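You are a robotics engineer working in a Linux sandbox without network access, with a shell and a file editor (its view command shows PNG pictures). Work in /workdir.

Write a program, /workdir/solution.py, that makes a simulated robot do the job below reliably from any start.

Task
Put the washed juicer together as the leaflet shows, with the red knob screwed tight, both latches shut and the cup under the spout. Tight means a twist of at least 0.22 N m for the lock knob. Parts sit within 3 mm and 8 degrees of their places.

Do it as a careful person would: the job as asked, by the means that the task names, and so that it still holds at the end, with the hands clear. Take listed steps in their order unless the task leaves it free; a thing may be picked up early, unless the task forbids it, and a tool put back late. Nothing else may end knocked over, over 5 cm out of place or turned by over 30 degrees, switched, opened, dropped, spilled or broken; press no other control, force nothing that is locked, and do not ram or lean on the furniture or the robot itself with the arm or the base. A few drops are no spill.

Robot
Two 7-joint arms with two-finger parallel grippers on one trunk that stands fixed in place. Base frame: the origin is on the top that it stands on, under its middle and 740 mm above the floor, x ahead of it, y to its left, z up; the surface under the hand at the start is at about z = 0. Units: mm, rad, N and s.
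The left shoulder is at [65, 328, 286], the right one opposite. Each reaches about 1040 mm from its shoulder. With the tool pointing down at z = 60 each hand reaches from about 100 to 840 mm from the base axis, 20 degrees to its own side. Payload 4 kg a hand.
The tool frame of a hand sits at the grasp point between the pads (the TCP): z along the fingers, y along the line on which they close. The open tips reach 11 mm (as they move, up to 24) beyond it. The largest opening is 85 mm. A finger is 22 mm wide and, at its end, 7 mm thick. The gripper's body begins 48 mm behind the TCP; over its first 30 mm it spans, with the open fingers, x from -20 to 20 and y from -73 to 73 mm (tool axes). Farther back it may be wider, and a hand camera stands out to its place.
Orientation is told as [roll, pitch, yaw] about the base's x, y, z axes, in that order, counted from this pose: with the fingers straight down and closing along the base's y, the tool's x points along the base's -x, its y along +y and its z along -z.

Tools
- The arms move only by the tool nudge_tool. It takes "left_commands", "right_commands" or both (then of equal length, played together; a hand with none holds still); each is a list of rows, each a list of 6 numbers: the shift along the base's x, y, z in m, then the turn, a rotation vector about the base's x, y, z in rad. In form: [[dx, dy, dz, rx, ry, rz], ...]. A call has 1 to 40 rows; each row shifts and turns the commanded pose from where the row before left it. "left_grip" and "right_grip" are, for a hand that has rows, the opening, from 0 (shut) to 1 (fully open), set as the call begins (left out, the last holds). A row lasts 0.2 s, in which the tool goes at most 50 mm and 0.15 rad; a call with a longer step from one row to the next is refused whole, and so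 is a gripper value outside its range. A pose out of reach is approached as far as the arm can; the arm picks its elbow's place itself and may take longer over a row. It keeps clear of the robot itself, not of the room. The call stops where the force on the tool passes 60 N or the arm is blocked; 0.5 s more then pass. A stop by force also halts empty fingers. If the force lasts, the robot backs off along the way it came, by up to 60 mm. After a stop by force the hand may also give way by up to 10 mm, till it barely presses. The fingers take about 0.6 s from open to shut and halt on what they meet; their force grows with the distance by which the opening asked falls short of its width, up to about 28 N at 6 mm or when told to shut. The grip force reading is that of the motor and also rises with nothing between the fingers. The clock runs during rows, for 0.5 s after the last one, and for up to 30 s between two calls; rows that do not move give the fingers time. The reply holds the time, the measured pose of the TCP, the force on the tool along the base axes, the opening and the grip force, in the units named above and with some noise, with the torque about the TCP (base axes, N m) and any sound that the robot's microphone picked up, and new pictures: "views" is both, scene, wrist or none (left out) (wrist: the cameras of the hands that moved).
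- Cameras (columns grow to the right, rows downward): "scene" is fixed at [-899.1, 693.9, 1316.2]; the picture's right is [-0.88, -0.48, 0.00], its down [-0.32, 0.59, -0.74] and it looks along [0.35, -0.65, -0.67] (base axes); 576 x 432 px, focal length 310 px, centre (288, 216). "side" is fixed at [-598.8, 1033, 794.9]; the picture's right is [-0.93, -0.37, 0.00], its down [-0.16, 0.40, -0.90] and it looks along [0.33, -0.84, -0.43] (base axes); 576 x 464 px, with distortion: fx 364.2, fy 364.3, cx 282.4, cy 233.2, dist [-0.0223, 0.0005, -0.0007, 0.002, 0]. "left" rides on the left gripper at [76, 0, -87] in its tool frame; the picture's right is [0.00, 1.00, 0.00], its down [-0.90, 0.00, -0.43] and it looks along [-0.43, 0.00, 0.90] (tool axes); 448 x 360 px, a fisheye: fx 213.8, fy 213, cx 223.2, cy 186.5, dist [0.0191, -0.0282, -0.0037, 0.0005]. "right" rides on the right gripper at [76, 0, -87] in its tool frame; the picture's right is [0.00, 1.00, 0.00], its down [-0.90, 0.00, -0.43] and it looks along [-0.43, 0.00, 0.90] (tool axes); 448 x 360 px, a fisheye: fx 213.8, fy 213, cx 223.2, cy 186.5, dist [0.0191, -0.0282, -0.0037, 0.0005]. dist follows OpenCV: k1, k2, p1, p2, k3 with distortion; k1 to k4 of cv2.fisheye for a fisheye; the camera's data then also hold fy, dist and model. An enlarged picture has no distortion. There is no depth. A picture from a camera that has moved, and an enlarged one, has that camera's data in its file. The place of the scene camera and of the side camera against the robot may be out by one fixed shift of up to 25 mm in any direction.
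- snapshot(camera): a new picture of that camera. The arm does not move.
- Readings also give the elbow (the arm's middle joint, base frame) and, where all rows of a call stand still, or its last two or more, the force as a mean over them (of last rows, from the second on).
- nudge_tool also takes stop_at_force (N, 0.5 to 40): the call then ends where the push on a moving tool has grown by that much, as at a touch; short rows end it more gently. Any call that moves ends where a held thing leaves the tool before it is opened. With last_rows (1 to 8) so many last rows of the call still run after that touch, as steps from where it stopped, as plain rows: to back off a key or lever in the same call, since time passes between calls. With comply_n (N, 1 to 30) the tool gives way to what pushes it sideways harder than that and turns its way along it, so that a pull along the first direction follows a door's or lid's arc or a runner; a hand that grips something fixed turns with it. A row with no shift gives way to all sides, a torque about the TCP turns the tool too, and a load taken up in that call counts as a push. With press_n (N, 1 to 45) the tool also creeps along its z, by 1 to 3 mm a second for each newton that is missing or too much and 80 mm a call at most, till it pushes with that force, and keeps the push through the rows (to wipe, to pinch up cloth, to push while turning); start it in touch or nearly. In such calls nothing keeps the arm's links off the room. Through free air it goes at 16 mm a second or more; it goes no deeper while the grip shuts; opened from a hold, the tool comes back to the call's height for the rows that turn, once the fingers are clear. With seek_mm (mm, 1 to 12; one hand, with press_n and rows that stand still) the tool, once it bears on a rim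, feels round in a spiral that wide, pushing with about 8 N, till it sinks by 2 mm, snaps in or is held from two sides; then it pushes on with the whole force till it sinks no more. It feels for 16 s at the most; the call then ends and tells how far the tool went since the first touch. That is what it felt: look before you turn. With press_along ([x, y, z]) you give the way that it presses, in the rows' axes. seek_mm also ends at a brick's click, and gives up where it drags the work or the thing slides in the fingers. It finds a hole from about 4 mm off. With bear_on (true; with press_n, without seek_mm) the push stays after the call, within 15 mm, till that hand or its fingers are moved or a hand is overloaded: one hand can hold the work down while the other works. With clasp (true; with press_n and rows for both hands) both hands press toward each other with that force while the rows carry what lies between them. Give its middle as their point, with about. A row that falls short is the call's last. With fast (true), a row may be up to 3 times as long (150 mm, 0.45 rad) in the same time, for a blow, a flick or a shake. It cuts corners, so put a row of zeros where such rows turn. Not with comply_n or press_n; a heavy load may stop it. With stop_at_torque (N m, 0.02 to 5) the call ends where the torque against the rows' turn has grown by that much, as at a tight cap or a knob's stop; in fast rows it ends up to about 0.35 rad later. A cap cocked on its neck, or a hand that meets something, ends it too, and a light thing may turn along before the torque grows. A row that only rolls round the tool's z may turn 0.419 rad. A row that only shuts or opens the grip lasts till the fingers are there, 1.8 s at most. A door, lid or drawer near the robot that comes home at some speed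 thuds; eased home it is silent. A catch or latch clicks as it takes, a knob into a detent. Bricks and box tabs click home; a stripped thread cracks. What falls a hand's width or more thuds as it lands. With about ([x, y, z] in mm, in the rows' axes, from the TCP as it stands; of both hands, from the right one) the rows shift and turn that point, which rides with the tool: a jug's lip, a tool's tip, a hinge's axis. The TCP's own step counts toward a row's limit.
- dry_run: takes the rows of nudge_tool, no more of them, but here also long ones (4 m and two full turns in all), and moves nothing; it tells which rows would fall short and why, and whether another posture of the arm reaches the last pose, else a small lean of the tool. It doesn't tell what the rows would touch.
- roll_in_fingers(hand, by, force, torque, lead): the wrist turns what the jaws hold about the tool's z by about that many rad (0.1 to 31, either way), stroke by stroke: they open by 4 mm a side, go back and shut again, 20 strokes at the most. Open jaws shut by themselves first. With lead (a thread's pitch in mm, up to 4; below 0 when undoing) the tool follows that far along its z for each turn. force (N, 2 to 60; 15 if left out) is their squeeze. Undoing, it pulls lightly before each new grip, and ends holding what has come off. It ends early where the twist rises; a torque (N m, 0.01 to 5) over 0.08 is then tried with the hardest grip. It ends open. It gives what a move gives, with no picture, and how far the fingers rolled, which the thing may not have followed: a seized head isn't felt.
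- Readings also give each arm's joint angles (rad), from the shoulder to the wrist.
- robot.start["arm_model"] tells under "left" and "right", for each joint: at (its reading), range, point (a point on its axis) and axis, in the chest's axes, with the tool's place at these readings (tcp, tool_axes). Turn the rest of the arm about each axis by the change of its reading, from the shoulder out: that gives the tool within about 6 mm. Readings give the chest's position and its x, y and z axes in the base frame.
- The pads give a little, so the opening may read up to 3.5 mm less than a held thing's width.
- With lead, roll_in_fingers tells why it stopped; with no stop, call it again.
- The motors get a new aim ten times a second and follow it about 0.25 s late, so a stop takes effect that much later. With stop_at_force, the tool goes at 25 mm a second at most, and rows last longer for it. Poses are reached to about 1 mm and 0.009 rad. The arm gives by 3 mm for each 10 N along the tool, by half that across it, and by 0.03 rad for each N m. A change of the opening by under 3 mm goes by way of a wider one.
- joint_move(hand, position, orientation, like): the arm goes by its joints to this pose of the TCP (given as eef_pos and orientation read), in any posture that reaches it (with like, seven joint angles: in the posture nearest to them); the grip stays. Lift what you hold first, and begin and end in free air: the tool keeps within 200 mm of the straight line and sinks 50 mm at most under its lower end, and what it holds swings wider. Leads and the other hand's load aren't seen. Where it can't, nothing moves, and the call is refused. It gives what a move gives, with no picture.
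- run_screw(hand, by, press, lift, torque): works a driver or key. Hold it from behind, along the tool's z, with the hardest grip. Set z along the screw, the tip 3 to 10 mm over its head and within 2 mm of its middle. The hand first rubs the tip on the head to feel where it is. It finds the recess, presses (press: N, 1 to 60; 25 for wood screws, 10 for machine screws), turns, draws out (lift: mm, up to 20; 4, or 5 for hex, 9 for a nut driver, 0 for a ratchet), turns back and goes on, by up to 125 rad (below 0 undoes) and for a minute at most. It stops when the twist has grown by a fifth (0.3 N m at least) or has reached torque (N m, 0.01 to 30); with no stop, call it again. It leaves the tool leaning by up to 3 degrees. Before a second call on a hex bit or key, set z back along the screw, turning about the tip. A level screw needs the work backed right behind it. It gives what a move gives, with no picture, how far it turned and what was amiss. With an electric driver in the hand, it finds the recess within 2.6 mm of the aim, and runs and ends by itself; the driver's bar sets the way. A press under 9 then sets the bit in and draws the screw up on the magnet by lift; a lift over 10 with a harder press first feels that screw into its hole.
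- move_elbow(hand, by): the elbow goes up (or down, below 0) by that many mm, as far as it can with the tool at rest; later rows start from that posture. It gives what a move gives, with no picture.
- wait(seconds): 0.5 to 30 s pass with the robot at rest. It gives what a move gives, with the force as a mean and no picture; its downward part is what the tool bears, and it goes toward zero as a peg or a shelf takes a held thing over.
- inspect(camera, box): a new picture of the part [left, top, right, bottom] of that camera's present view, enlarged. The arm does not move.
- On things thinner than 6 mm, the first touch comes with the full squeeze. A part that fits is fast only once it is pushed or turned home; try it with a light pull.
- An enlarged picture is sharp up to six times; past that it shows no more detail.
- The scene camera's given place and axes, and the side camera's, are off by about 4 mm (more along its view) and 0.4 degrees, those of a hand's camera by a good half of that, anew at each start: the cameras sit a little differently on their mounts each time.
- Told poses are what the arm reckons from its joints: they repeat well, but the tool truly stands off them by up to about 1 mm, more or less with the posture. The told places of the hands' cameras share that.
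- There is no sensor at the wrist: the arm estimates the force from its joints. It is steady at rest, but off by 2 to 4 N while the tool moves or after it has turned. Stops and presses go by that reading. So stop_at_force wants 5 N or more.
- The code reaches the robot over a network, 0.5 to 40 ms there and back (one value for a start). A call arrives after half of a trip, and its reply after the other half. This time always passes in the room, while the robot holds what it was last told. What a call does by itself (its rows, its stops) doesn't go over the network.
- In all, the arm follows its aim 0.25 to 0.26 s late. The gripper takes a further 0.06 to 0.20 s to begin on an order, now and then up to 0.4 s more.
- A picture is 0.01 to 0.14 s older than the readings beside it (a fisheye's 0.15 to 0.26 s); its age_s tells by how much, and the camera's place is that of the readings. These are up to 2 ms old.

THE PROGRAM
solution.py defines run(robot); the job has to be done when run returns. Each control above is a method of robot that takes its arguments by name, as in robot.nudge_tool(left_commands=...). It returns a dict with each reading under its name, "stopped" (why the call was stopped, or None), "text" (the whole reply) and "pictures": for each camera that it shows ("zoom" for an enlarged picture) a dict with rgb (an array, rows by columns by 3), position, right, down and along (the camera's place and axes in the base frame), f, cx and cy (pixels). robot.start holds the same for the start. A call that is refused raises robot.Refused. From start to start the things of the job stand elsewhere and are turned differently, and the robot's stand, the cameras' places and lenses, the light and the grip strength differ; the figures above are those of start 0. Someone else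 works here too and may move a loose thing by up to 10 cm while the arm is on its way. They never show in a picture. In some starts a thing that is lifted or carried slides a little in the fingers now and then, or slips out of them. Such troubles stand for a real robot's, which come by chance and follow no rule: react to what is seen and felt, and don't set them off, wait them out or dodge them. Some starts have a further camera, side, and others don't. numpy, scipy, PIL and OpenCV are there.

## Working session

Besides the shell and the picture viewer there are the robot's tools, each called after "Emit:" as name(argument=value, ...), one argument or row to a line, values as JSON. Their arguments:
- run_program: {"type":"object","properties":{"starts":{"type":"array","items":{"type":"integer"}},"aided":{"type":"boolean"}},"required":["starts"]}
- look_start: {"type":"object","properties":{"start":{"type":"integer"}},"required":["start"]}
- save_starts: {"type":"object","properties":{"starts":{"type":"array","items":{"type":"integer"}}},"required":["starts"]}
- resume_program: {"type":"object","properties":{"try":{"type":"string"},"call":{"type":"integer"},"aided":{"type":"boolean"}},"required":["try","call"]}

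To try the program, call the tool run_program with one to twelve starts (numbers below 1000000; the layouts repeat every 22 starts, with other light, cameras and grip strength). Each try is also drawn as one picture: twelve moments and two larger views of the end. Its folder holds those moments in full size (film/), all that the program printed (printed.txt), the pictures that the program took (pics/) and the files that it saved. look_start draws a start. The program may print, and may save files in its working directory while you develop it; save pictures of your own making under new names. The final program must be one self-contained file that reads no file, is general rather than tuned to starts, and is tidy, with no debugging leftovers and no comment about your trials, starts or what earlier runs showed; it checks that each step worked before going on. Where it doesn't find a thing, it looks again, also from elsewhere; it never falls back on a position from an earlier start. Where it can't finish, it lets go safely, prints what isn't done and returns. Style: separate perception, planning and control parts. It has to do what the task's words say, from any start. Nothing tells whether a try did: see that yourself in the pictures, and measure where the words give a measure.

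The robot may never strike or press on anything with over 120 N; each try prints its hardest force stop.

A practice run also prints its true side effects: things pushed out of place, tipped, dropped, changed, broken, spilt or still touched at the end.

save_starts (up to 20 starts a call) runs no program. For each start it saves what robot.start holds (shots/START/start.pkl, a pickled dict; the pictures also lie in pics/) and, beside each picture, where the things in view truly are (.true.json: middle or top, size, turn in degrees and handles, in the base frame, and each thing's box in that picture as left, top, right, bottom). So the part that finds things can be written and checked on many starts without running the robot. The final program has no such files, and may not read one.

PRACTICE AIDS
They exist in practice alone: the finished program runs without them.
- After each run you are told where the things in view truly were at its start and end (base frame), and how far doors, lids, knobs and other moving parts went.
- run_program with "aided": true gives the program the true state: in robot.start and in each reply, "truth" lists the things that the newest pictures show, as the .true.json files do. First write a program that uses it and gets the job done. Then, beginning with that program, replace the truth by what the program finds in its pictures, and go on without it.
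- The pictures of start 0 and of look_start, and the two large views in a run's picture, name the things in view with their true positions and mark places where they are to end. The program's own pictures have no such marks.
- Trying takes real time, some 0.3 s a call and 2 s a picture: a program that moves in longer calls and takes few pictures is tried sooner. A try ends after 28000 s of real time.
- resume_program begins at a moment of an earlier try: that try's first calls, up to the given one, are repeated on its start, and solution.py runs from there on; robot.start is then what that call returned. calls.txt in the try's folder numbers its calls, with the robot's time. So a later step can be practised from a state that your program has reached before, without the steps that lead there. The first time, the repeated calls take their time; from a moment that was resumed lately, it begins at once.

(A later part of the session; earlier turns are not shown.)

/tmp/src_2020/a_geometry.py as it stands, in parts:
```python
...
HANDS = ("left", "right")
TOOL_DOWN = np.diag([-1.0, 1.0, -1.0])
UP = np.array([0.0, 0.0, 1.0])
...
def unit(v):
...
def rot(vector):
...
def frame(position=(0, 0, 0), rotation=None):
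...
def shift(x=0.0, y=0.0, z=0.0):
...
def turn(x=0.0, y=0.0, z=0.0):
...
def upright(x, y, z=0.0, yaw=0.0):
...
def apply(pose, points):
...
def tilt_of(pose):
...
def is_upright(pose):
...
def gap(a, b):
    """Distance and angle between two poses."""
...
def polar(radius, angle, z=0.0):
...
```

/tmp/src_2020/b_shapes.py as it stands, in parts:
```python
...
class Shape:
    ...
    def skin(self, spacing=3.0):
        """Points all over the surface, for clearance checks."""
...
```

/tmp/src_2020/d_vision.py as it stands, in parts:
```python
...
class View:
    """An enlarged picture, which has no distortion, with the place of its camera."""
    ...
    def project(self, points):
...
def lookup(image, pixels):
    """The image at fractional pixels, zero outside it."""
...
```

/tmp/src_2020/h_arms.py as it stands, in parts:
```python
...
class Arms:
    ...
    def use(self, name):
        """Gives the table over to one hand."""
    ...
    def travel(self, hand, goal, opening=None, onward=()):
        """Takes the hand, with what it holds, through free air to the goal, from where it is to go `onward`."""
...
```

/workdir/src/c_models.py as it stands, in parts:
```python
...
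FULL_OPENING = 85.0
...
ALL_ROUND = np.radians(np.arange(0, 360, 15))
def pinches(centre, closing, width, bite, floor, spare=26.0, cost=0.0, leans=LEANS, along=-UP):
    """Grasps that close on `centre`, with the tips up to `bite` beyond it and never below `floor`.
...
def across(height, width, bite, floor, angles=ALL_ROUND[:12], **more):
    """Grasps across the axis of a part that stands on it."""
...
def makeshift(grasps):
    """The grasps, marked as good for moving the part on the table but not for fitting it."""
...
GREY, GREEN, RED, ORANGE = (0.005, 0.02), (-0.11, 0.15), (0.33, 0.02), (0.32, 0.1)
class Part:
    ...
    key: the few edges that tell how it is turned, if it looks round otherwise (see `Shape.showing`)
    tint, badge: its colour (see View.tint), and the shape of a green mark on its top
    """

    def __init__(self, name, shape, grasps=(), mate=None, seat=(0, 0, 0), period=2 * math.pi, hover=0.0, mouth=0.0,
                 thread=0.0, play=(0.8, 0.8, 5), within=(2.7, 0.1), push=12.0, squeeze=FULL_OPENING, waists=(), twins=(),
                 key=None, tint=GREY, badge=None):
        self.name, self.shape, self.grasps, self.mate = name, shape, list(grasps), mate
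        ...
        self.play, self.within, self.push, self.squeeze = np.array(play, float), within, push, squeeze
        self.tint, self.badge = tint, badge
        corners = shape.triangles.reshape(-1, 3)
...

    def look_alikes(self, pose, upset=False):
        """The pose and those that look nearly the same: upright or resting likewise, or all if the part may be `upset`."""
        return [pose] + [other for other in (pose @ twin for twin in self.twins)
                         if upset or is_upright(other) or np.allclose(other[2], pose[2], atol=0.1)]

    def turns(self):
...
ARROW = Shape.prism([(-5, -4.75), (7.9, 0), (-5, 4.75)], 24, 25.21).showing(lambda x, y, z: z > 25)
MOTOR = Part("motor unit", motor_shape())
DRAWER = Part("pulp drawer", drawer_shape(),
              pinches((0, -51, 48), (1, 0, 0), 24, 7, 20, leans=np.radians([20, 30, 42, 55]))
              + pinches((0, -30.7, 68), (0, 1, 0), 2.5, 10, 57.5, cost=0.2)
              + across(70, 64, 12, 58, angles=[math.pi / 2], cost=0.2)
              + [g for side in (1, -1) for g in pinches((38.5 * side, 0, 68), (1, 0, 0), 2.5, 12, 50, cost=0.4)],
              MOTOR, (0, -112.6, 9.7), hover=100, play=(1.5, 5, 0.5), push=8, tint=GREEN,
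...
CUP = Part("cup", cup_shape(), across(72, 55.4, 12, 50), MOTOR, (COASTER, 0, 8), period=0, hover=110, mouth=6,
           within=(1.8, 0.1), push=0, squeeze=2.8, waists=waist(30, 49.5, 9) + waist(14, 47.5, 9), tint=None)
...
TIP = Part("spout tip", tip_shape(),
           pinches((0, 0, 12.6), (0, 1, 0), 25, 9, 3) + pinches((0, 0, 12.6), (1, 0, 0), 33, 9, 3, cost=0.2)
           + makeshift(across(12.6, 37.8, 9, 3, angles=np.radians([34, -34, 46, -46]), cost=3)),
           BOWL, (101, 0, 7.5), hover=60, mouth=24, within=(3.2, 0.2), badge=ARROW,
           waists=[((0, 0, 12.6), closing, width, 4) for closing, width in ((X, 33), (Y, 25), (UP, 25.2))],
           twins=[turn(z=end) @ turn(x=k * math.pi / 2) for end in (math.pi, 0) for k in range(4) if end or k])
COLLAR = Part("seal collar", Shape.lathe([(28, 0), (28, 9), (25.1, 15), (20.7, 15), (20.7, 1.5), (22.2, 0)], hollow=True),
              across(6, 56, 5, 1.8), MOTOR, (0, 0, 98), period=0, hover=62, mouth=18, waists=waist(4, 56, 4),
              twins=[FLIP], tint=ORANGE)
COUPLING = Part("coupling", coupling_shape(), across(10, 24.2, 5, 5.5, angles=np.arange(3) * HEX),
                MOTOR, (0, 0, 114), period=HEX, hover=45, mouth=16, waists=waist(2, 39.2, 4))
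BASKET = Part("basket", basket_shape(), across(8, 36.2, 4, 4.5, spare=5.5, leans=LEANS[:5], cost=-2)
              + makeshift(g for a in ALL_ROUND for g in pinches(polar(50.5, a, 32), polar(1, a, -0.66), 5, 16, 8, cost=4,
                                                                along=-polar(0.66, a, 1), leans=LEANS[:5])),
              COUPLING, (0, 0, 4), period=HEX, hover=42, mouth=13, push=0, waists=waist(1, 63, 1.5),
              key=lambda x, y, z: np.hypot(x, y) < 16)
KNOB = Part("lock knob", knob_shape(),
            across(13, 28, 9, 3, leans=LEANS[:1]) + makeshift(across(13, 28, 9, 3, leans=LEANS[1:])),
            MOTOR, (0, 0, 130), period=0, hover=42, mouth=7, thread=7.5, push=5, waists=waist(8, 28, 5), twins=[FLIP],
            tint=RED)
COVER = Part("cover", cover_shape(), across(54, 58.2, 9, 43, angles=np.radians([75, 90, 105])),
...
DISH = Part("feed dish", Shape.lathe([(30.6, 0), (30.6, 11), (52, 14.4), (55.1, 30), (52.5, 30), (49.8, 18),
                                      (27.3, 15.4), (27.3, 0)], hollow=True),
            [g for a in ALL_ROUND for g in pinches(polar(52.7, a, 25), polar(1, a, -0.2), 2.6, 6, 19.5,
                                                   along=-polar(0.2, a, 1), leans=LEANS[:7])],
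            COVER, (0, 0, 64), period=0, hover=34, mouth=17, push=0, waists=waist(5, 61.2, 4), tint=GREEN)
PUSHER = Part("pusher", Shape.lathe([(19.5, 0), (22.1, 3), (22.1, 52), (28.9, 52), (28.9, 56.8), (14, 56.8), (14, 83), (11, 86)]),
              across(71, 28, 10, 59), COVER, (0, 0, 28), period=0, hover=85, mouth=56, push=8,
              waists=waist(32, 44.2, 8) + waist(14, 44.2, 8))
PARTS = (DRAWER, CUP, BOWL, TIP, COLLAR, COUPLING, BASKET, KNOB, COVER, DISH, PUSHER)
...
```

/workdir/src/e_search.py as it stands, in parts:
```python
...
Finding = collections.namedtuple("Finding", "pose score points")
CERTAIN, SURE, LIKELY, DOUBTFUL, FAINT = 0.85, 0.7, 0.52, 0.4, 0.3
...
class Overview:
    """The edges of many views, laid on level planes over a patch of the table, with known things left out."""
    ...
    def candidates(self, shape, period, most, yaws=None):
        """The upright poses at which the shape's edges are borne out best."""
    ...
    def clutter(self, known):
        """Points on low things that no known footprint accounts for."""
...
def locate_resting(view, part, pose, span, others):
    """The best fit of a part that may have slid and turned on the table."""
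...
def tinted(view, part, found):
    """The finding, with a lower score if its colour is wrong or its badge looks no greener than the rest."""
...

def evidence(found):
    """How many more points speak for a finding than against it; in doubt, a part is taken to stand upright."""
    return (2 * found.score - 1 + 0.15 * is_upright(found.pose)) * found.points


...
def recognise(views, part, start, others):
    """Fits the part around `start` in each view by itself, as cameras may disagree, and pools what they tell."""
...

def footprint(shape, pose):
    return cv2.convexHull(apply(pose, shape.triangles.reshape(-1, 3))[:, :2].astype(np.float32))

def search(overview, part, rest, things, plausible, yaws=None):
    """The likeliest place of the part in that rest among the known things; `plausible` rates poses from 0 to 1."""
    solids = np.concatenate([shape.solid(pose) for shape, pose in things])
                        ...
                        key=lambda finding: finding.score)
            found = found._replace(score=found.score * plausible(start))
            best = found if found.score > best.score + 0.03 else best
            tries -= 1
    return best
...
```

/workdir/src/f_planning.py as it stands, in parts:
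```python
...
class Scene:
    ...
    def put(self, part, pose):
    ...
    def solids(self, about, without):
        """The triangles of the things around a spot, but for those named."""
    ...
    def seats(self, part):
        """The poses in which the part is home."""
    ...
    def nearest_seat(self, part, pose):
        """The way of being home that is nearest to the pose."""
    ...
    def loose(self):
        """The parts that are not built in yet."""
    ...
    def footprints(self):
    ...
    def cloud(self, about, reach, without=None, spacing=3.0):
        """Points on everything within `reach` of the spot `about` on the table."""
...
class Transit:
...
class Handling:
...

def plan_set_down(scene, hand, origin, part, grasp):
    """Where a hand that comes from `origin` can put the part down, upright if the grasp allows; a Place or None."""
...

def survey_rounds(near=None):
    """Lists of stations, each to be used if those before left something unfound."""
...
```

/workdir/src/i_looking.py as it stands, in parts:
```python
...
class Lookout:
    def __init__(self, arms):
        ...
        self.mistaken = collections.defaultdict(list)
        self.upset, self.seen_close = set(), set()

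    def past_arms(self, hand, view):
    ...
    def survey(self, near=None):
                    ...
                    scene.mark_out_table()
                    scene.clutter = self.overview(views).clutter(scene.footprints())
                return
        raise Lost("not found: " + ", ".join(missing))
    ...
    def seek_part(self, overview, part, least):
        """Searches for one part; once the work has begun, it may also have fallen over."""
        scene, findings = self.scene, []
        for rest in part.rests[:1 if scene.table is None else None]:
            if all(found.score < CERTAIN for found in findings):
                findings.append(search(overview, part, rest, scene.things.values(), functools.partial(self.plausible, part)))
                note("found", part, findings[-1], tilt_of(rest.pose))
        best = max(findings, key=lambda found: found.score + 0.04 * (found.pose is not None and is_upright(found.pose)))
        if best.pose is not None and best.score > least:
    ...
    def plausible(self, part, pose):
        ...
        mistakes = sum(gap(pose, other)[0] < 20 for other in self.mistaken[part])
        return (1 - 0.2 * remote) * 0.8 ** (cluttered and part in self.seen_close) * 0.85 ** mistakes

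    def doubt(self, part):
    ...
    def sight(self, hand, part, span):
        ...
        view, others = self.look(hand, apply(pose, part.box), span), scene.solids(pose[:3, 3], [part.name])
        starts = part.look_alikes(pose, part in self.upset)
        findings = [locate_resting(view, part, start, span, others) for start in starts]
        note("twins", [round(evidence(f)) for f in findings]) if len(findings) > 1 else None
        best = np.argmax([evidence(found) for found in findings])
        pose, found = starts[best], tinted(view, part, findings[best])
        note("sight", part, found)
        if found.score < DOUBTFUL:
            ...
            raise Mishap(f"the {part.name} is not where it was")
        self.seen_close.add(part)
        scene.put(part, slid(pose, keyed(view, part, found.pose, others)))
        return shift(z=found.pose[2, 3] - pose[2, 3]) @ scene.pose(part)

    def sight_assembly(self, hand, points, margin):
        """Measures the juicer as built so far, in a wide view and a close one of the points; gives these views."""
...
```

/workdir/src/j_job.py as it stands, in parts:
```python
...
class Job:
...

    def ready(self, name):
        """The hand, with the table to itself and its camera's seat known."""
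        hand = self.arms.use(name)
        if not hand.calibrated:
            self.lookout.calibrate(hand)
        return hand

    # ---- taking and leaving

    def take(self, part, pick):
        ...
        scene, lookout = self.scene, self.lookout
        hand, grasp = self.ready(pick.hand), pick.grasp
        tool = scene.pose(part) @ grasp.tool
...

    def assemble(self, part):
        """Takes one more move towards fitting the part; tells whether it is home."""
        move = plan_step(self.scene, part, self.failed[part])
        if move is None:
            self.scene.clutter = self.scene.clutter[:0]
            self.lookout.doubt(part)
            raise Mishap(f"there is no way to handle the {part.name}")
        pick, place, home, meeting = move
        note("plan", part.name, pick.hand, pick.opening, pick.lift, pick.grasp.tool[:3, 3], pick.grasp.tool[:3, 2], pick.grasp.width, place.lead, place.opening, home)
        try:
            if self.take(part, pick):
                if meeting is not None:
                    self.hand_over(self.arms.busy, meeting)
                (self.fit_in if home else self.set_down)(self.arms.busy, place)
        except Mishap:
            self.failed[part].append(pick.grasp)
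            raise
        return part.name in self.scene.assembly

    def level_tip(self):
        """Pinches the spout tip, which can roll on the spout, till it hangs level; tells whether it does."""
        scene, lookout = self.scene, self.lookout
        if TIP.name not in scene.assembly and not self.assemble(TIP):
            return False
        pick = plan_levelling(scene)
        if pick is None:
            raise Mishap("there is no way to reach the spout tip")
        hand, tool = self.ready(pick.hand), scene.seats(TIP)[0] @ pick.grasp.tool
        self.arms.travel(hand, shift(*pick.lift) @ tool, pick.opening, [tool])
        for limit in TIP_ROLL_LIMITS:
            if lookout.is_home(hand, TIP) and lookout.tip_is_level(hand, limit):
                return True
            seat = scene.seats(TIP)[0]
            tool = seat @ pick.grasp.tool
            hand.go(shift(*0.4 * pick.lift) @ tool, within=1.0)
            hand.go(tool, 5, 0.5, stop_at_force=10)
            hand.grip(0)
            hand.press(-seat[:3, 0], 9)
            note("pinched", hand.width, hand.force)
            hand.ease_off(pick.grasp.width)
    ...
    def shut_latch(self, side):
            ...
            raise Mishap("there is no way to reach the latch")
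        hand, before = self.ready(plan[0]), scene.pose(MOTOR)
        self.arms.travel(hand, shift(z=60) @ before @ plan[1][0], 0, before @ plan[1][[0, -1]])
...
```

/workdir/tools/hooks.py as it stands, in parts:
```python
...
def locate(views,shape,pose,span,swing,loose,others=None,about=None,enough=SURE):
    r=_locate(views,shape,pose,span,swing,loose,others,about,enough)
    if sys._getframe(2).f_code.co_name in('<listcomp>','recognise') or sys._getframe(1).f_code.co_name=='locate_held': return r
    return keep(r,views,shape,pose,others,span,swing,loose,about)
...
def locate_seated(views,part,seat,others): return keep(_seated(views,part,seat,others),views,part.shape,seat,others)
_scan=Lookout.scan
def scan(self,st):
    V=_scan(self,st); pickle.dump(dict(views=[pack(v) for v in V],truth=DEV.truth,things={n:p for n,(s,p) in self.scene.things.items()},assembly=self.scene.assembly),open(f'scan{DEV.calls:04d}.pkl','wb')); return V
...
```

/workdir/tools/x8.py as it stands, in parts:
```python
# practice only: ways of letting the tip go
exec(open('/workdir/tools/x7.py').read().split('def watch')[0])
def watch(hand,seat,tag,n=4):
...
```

```bash
cd /workdir; rm -rf /tmp/src_2100; cp -r src /tmp/src_2100; cat tools/ed.py
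python3 - <<'E'
import sys; sys.path.insert(0,'/workdir/tools')
from ed import sub
# ---- models
sub('c','''    tint, badge: its colour (see View.tint), and the shape of a green mark on its top
''','''    tint, badge: its colour (see View.tint), and the shape of a green mark on its top
    dents: spots on its foot or its top, each with whether it is a hole that looks dark
''')
sub('c','''key=None, tint=GREY, badge=None):''','''key=None, tint=GREY, badge=None, dents=()):''')
sub('c','''self.tint, self.badge = tint, badge''','''self.tint, self.badge, self.dents = tint, badge, dents''')
sub('c','''within=(3.2, 0.2), badge=ARROW,
           waists=[((0, 0, 12.6), closing, width, 4) for closing, width in ((X, 33), (Y, 25), (UP, 25.2))],''',
'''within=(3.2, 0.2), badge=ARROW, dents=[((7.9, 0, 0), True)],
           waists=[((0, 0, 12.6), closing, width, 4) for closing, width in ((X, 33), (Y, 25), (UP, 25.2))]
           + [((x, 0, 12.6), closing, 25.1, 4) for x in (11.5, -11.5) for closing in (Y, UP)],''')
sub('c','''           + makeshift(across(12.6, 37.8, 9, 3, angles=np.radians([34, -34, 46, -46]), cost=3)),''',
'''           + makeshift(across(12.6, 37.8, 9, 3, angles=np.radians([34, -34, 46, -46]), cost=3))
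           + makeshift(g for x in (6.5, -6.5) for g in pinches((x, 0, 12.6), Y, 25, 9, 3, cost=1.5)),''')
sub('c','''            tint=RED)''','''            tint=RED, dents=[((0, 0, 0), True), ((0, 0, 22), False)])''')
sub('c','''    def look_alikes(self, pose, upset=False):
        """The pose and those that look nearly the same: upright or resting likewise, or all if the part may be `upset`."""
        return [pose] + [other for other in (pose @ twin for twin in self.twins)
                         if upset or is_upright(other) or np.allclose(other[2], pose[2], atol=0.1)]
''','''    def look_alikes(self, pose):
        """The pose and those of its twins that stand upright or rest likewise."""
        return [pose] + [other for other in (pose @ twin for twin in self.twins)
                         if is_upright(other) or np.allclose(other[2], pose[2], atol=0.1)]
''')
# ---- search
sub('e','''def evidence(found):
    """How many more points speak for a finding than against it; in doubt, a part is taken to stand upright."""
    return (2 * found.score - 1 + 0.15 * is_upright(found.pose)) * found.points
''','''def dented(view, part, found):
    """The finding, with a lower score if a hole that faces the camera is not dark, or a shallow dent is."""
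    for spot, dark in part.dents:
        facing = found.pose[:3, 2] * np.sign(spot[2] - part.middle[2])
        if unit(view.eye - apply(found.pose, spot)) @ facing > 0.5:
            rings = view.project(apply(found.pose, [spot + polar(radius, ALL_ROUND) for radius in (2.5, 7.5)]))
            inner, outer = np.median(lookup(view.tone, rings), axis=(1, 2))
            if (inner < 0.88 * outer) != dark:
                return found._replace(score=found.score * 0.7)
    return found


def evidence(found):
    """How many more points speak for a finding than against it."""
    return (2 * found.score - 1) * found.points
''')
sub('e','''def footprint(shape, pose):''','''def scrutinise(views, part, pose, others):
    """The best fit of a part that lies near `pose` in an unknown way, from close views of its sides."""
    def weighed(start):
        found = recognise(views, part, start, others)
        each = [dented(view, part, tinted(view, part, locate_resting(view, part, found.pose, 3, others))) for view in views]
        return sum(map(evidence, each)), found

    def best_of(options):
        return max(options, key=lambda option: option[0])

    middle = apply(pose, part.middle)[:2]
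    patch = Overview(views, middle - part.radius - 40, middle + part.radius + 40, others)
    starts = [pose] + [start @ rest.pose for rest in part.rests for start in patch.candidates(rest.shape, rest.period, 2)]
    best = best_of(map(weighed, starts))
    return best_of([best] + [weighed(best[1].pose @ twin) for twin in part.twins])[1]


def footprint(shape, pose):''')
sub('e','''def search(overview, part, rest, things, plausible, yaws=None):
    """The likeliest place of the part in that rest among the known things; `plausible` rates poses from 0 to 1."""''',
'''def search(overview, part, rest, things, plausible, yaws=None, is_fixture=lambda found: False):
    """The likeliest place of the part in that rest among the known things.

    `plausible` rates poses from 0 to 1; `is_fixture` tells findings that are something else.
    """''')
sub('e','''            found = found._replace(score=found.score * plausible(start))
            best = found if found.score > best.score + 0.03 else best
''','''            if found.score * plausible(start) > best.score + 0.03 and not is_fixture(found):
                best = found._replace(score=found.score * plausible(start))
''')
# ---- planning
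sub('f','''def plan_set_down(scene''','''def plan_clearing(scene, part):
    """A neighbour that hems the part in and the Move that takes it elsewhere, or None."""
    tree = cKDTree(apply(scene.pose(part), part.shape.skin(8.0)))
    gaps = {other: tree.query(apply(scene.pose(other), other.shape.skin(8.0)))[0].min()
            for other in scene.loose() if other is not part and is_upright(scene.pose(other))}
    for other in sorted((other for other in gaps if gaps[other] < 45), key=gaps.get):
        relay = Handling(scene, other, scene.pose(other)).relay(lambda handling: (handling.picks(1) or [None])[0])
        if relay is not None:
            return other, Move(*relay[1:], False)
    return None


def plan_set_down(scene''')
sub('f','''def survey_rounds(near=None):''','''def plan_viewpoints(scene, part):
    """A hand, and the tool poses from which its camera sees a loose part aslant from as many sides as it can."""
    pose = scene.pose(part)
    middle, level_axis = apply(pose, part.middle), min(pose[:3, :3].T, key=lambda axis: abs(axis[2]))
    around, tours = scene.cloud(middle, 400, spacing=8.0), {hand: [] for hand in HANDS}
    choices = np.array(list(itertools.product((0, 0.35, -0.35), (0, 0.2, 0.45), (0, 45, 110))))
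    for heading in math.atan2(level_axis[1], level_axis[0]) + np.arange(4) * math.pi / 2:
        tools = np.array([frame(middle, rot(UP * (heading + aside)) @ TOOL_DOWN) @ turn(y=erect - 0.3) @ shift(z=-part.radius - 55 - back)
                          for aside, erect, back in choices])
        fixed = np.where(scene.clearance(tools, FULL_OPENING, around) > 15, np.abs(choices) @ (2, 6, 0.03), np.inf)
        for hand, tour in tours.items():
            cost, angles = scene.reach(hand, tools)
            best = np.argmin(cost + fixed)
            if np.isfinite(cost[best] + fixed[best]):
                tour.append((angles[best, 6], tools[best]))
    hand = max(HANDS, key=lambda name: len(tours[name]) + 0.5 * (name == scene.busy))
    return hand, [tool for _, tool in sorted(tours[hand], key=lambda stop: stop[0])]


def survey_rounds(near=None):''')
# ---- looking
sub('i','''        self.upset, self.seen_close = set(), set()
''','''        self.upset, self.origins, self.first_views = set(), {}, []

    def ready(self, name):
        """The hand, with the table to itself and its camera's seat known."""
        hand = self.arms.use(name)
        if not hand.calibrated:
            self.calibrate(hand)
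        return hand
''')
sub('i','''                    scene.clutter = self.overview(views).clutter(scene.footprints())
''','''                    scene.clutter, self.first_views = self.overview(views).clutter(scene.footprints()), views
''')
sub('i','''        """Searches for one part; once the work has begun, it may also have fallen over."""
        scene, findings = self.scene, []
        for rest in part.rests[:1 if scene.table is None else None]:
            if all(found.score < CERTAIN for found in findings):
                findings.append(search(overview, part, rest, scene.things.values(), functools.partial(self.plausible, part)))
                note("found", part, findings[-1], tilt_of(rest.pose))
''','''        """Searches for one part; once the work has begun, it may also have fallen over or into its seat."""
        scene, findings = self.scene, []
        if part in self.origins and part is scene.loose()[0] and not part.thread:
            seat = scene.seats(part)[0]
            found = recognise(overview.views, part, seat, scene.solids(seat[:3, 3], []))
            findings.append(found._replace(score=found.score * self.plausible(part, seat) * 0.9))
            note("found at seat", part, findings[-1])
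        for rest in part.rests[:1 if scene.table is None else None]:
            if all(found.score < CERTAIN for found in findings):
                findings.append(search(overview, part, rest, scene.things.values(), functools.partial(self.plausible, part),
                                       is_fixture=functools.partial(self.is_fixture, part)))
                note("found", part, findings[-1], tilt_of(rest.pose))
''')
sub('i','''(cluttered and part in self.seen_close) * 0.85 ** mistakes
''','''(cluttered and part in self.origins) * 0.85 ** mistakes

    def is_fixture(self, part, found):
        """Whether the first survey showed the same thing there, while the part itself stood elsewhere."""
        middle = apply(found.pose, part.middle)
        if part not in self.origins or np.linalg.norm(middle - self.origins[part]) < 1.5 * part.radius:
            return False
        before = recognise(self.first_views, part, found.pose, np.zeros((0, 3, 3)))
        note("before", part, found, before)
        return before.score > max(found.score - 0.15, DOUBTFUL)
''')
sub('i','''        starts = part.look_alikes(pose, part in self.upset)
        findings = [locate_resting(view, part, start, span, others) for start in starts]
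        note("twins", [round(evidence(f)) for f in findings]) if len(findings) > 1 else None
        best = np.argmax([evidence(found) for found in findings])
        pose, found = starts[best], tinted(view, part, findings[best])
''','''        starts = part.look_alikes(pose) if is_upright(pose) else [pose]
        findings = [tinted(view, part, locate_resting(view, part, start, span, others)) for start in starts]
        note("twins", [round(evidence(f)) for f in findings]) if len(findings) > 1 else None
        pose, found = max(zip(starts, findings), key=lambda option: evidence(option[1]))
''')
sub('i','''        self.seen_close.add(part)
''','''        self.origins.setdefault(part, apply(pose, part.middle))
''')
sub('i','''    def sight_assembly(self''','''    def examine(self, part):
        """Looks at a part from all sides to tell how it lies."""
        scene, views = self.scene, []
        name, tools = plan_viewpoints(scene, part)
        hand, pose = self.ready(name), scene.pose(part)
        for tool in tools[::1 if hand.posture[6] < 0 else -1]:
            self.arms.travel(hand, tool, FULL_OPENING)
            hand.nudge([STILL])
            views.append(self.look(hand, apply(pose, part.box), 30))
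        found = scrutinise(views, part, pose, scene.solids(pose[:3, 3], [part.name])) if views else Finding(pose, 0.0, 0)
        note("examined", part, found, len(views))
        if found.score < LIKELY:
            self.doubt(part)
            raise Mishap(f"the {part.name} is not where it seemed to be")
        scene.put(part, found.pose)
        self.upset.discard(part)

    def sight_assembly(self''')
# ---- job
sub('j','''    def ready(self, name):
        """The hand, with the table to itself and its camera's seat known."""
        hand = self.arms.use(name)
        if not hand.calibrated:
            self.lookout.calibrate(hand)
        return hand

''','')
sub('j','hand, grasp = self.ready(pick.hand), pick.grasp','hand, grasp = lookout.ready(pick.hand), pick.grasp')
sub('j','hand, tool = self.ready(pick.hand)','hand, tool = lookout.ready(pick.hand)')
sub('j','hand, before = self.ready(plan[0])','hand, before = self.lookout.ready(plan[0])')
s=open('/workdir/src/j_job.py').read()
a=s.index('    def assemble(self, part):'); b=s.index('    def level_tip(self):')
s=s[:a]+'''    def assemble(self, part):
        """Takes one more move towards fitting the part; tells whether it is home."""
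        scene = self.scene
        if part in self.lookout.upset:
            self.lookout.examine(part)
            if self.has_come_home(part):
                scene.assembly.append(part.name)
                return True
        move = plan_step(scene, part, self.failed[part])
        plan = plan_clearing(scene, part) if move is None else (part, move)
        if plan is None:
            scene.clutter = scene.clutter[:0]
            self.lookout.doubt(part)
            raise Mishap(f"there is no way to handle the {part.name}")
        self.carry_out(*plan)
        return part.name in scene.assembly

    def has_come_home(self, part):
        """Whether a part that was lost sits in its seat; the spout tip is pushed home in the next step."""
        pose = self.scene.pose(part)
        if part.thread or not is_upright(pose) or gap(pose, self.scene.nearest_seat(part, pose))[0] > 15:
            return False
        return self.lookout.is_home(self.arms.busy, part) or part is TIP

    def carry_out(self, part, move):
        pick, place, home, meeting = move
        note("plan", part.name, pick.hand, pick.opening, pick.lift, pick.grasp.tool[:3, 3], pick.grasp.tool[:3, 2], pick.grasp.width, place.lead, place.opening, home)
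        try:
            if self.take(part, pick):
                if meeting is not None:
                    self.lookout.upset.add(part)
                    self.hand_over(self.arms.busy, meeting)
                (self.fit_in if home else self.set_down)(self.arms.busy, place)
        except Mishap:
            self.failed[part].append(pick.grasp)
            self.lookout.upset.add(part)
            raise

'''+s[b:]
open('/workdir/src/j_job.py','w').write(s)
E
export OMP_NUM_THREADS=1 OPENBLAS_NUM_THREADS=1; cd tools; (timeout 280 python3 p4.py "[0,3,7]" "[TIP]" > /tmp/a.txt 2>&1 & timeout 280 python3 p4.py "[11,14,21]" "[TIP]" > /tmp/b.txt 2>&1; wait); cat /tmp/a.txt /tmp/b.txt
```

```text
def sub(f,a,b):
    f='/workdir/src/'+[x for x in __import__('os').listdir('/workdir/src') if x.startswith(f+'_')][0] if len(f)==1 else f
    s=open(f).read(); assert s.count(a)==1,(f,s.count(a),a); open(f,'w').write(s.replace(a,b))
0 tip90r j/jj/jj/j; tip180r j/jj/jj/j; tip90r j/jj/jj/j; tip90r j/jj/jj/j; tip90r jj/jj/jj/j | 30
3 tip90r j/jj/jj/j; tip180r j/jj/jj/j; tip90r j/jj/jj/j; tip90r j/jj/jj/j; tip90r j/jj/jj/j | 30
7 tip90r j/jj/jj/j; tip180l jj/j/jj/j; tip90r j/jj/jj/j; tip90r j/jj/jj/j; tip90r j/jj/jj/j | 30
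11 tip90r j/jj/jj/j; tip180r jj/jj/jj/j; tip90r j/jj/jj/j; tip90r j/jj/jj/j; tip90r j/jj/jj/j | 33
14 tip90r j/jj/jj/j; tip180r j/jj/jj/j; tip90r j/jj/jj/j; tip90r j/jj/jj/j; tip90r j/jj/jj/j | 31
21 tip90l j/jj/jj/j; tip180l j/j/jj/j; tip90l j/jj/jj/j; tip90r j/jj/jj/j; tip90l j/jj/jj/j | 24
```

```bash
cd /workdir; python3 - <<'E'
import sys; sys.path.insert(0,'/workdir/tools')
from ed import sub
sub('i','if all(found.score < CERTAIN for found in findings):','if all(found.score < SURE for found in findings):')
sub('/workdir/tools/hooks.py',"in('<listcomp>','recognise')","in('<listcomp>','recognise','weighed')")
sub('/workdir/tools/hooks.py',"_scan=Lookout.scan\n","""_scrutinise=scrutinise
def scrutinise(views,part,pose,others):
    r=keep(_scrutinise(views,part,pose,others),views,part.shape,pose,others); return r
_scan=Lookout.scan
""")
E
cat > tools/x9.py <<'E'
# practice only: drops parts on purpose and recovers them, without assembling
_s=start_number(); RNG=np.random.default_rng(_s); TRIES_PER_STEP=8
LIST=[(DRAWER,CUP,DRAWER)[_s%3],(TIP,TIP,PUSHER,KNOB)[_s%4],(KNOB,CUP,DISH,COUPLING,PUSHER)[_s%5],(COLLAR,DISH,BASKET,DRAWER,KNOB,COUPLING,CUP)[_s%7]]
def truth_of(part): return DEV.truth[TRUE_NAME[part.name][0]]
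def drop(job,part):
    sc=job.scene; P=[p for _,p in Handling(sc,part,sc.pose(part)).picks(6) if p.grasp.fits]
    if not P: note('NO PICK',part); return None
    if not job.take(part,P[0]): return False
    hand=job.arms.busy; to=unit((sc.pose(MOTOR)[:3,3]-hand.tool[:3,3])*(1,1,0)); at=(hand.tool@hand.load.pose)[:3,3]
    hand.follow([shift(z=RNG.uniform(10,70))@hand.tool],20); hand.load=None
    hand.nudge(rows_along([hand.tool,shift(*to*60+UP*50)@hand.tool],RNG.uniform(15,30),.1)[:4],min(85,hand.width+(25 if part is not BASKET else 6))); hand.nudge([STILL]*8)
    hand.robot.snapshot(camera=hand.name); hand.robot.snapshot(camera='scene')
    t=truth_of(part); note('DROP',part,'from',at,'to',t['centre'],'tilt',t['tilt'],'age',DEV.calls-t['call'])
    return True
def body(job):
    sc=job.scene; job.achieve(job.get_ready)
    for part in LIST:
        state={'dropped':False}
        def step():
            if not state['dropped']:
                r=drop(job,part)
                if r is None: return True
                if not r: return False
                state['dropped']=True; raise Mishap('dropped')
            if part in job.lookout.upset: job.lookout.examine(part)
            if is_upright(sc.pose(part)):
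                note('DONE',part,Finding(sc.pose(part),0,0),'plan',bool(Handling(sc,part,sc.pose(part)).picks(1))); return True
            move=plan_step(sc,part,job.failed[part]); plan=plan_clearing(sc,part) if move is None else (part,move)
            if plan is None: raise Lost('no plan')
            job.carry_out(*plan); return False
        try: job.achieve(step)
        except Lost as e:
            t=truth_of(part); note('FAILED',part,e,t['centre'],t['tilt'])
            try: job.free_hand()
            except Mishap: pass
            if sc.pose(part) is None: sc.put(part,upright(*t['centre'][:2]))
            sc.assembly.append(part.name) if False else None
        if DEV.clock>1150: break
def run(robot): dev_run(robot,body)
E
export OMP_NUM_THREADS=1 OPENBLAS_NUM_THREADS=1; cd tools; cat > p7.py <<'E'
from p6 import *
for s in (0,5,9,21):
    sc=scene_of(s); out=[]; t0=time.time()
    for p in PARTS:
        h,T=plan_viewpoints(sc,p); out.append(f'{p.name[:4]}{h[0]}{len(T)}')
    print(s,out,round(time.time()-t0))
sc=scene_of(0); sc.put(KNOB,sc.pose(DISH)@shift(72)); t0=time.time(); r=plan_clearing(sc,KNOB); print(r and (r[0].name,r[1].place.target[:3,3]),time.time()-t0)
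E
timeout 250 python3 p7.py; timeout 100 python3 rs.py 027_start124 $(ls ../runs/027_start124/scan*.pkl | sed -n 2p | sed 's/.*scan0*//;s/.pkl//') TIP
```

```text
0 ['pulpr4', 'cupr3', 'bowlr4', 'spour4', 'sealr3', 'coupr4', 'baskr4', 'lockr4', 'cover4', 'feedr4', 'pushr4'] 2
5 ['pulpr4', 'cupr4', 'bowlr4', 'spour2', 'seall4', 'coupr4', 'baskr4', 'lockr3', 'covel4', 'feedr4', 'pushl4'] 1
9 ['pulpr4', 'cupr4', 'bowlr4', 'spour4', 'sealr4', 'coupr4', 'baskr4', 'lockr4', 'cover4', 'feedr4', 'pushr4'] 1
21 ['pulpr4', 'cupr4', 'bowlr4', 'spour2', 'sealr4', 'coupr4', 'baskr4', 'lockr4', 'cover4', 'feedr4', 'pushr4'] 1
('feed dish', array([435.,  45.,   0.])) 2.0258948802948
[261.0, 84.0, 17.0] 90 -152.0 4
   found spout tip - 0.0
   found spout tip at[262.41  84.23  16.51] tilt90 s0.93 n129 1.5707963267948963
10.312781810760498
```

```bash
cd /workdir; python3 tools/build.py hooks x9
```

```text
2914 lines
```

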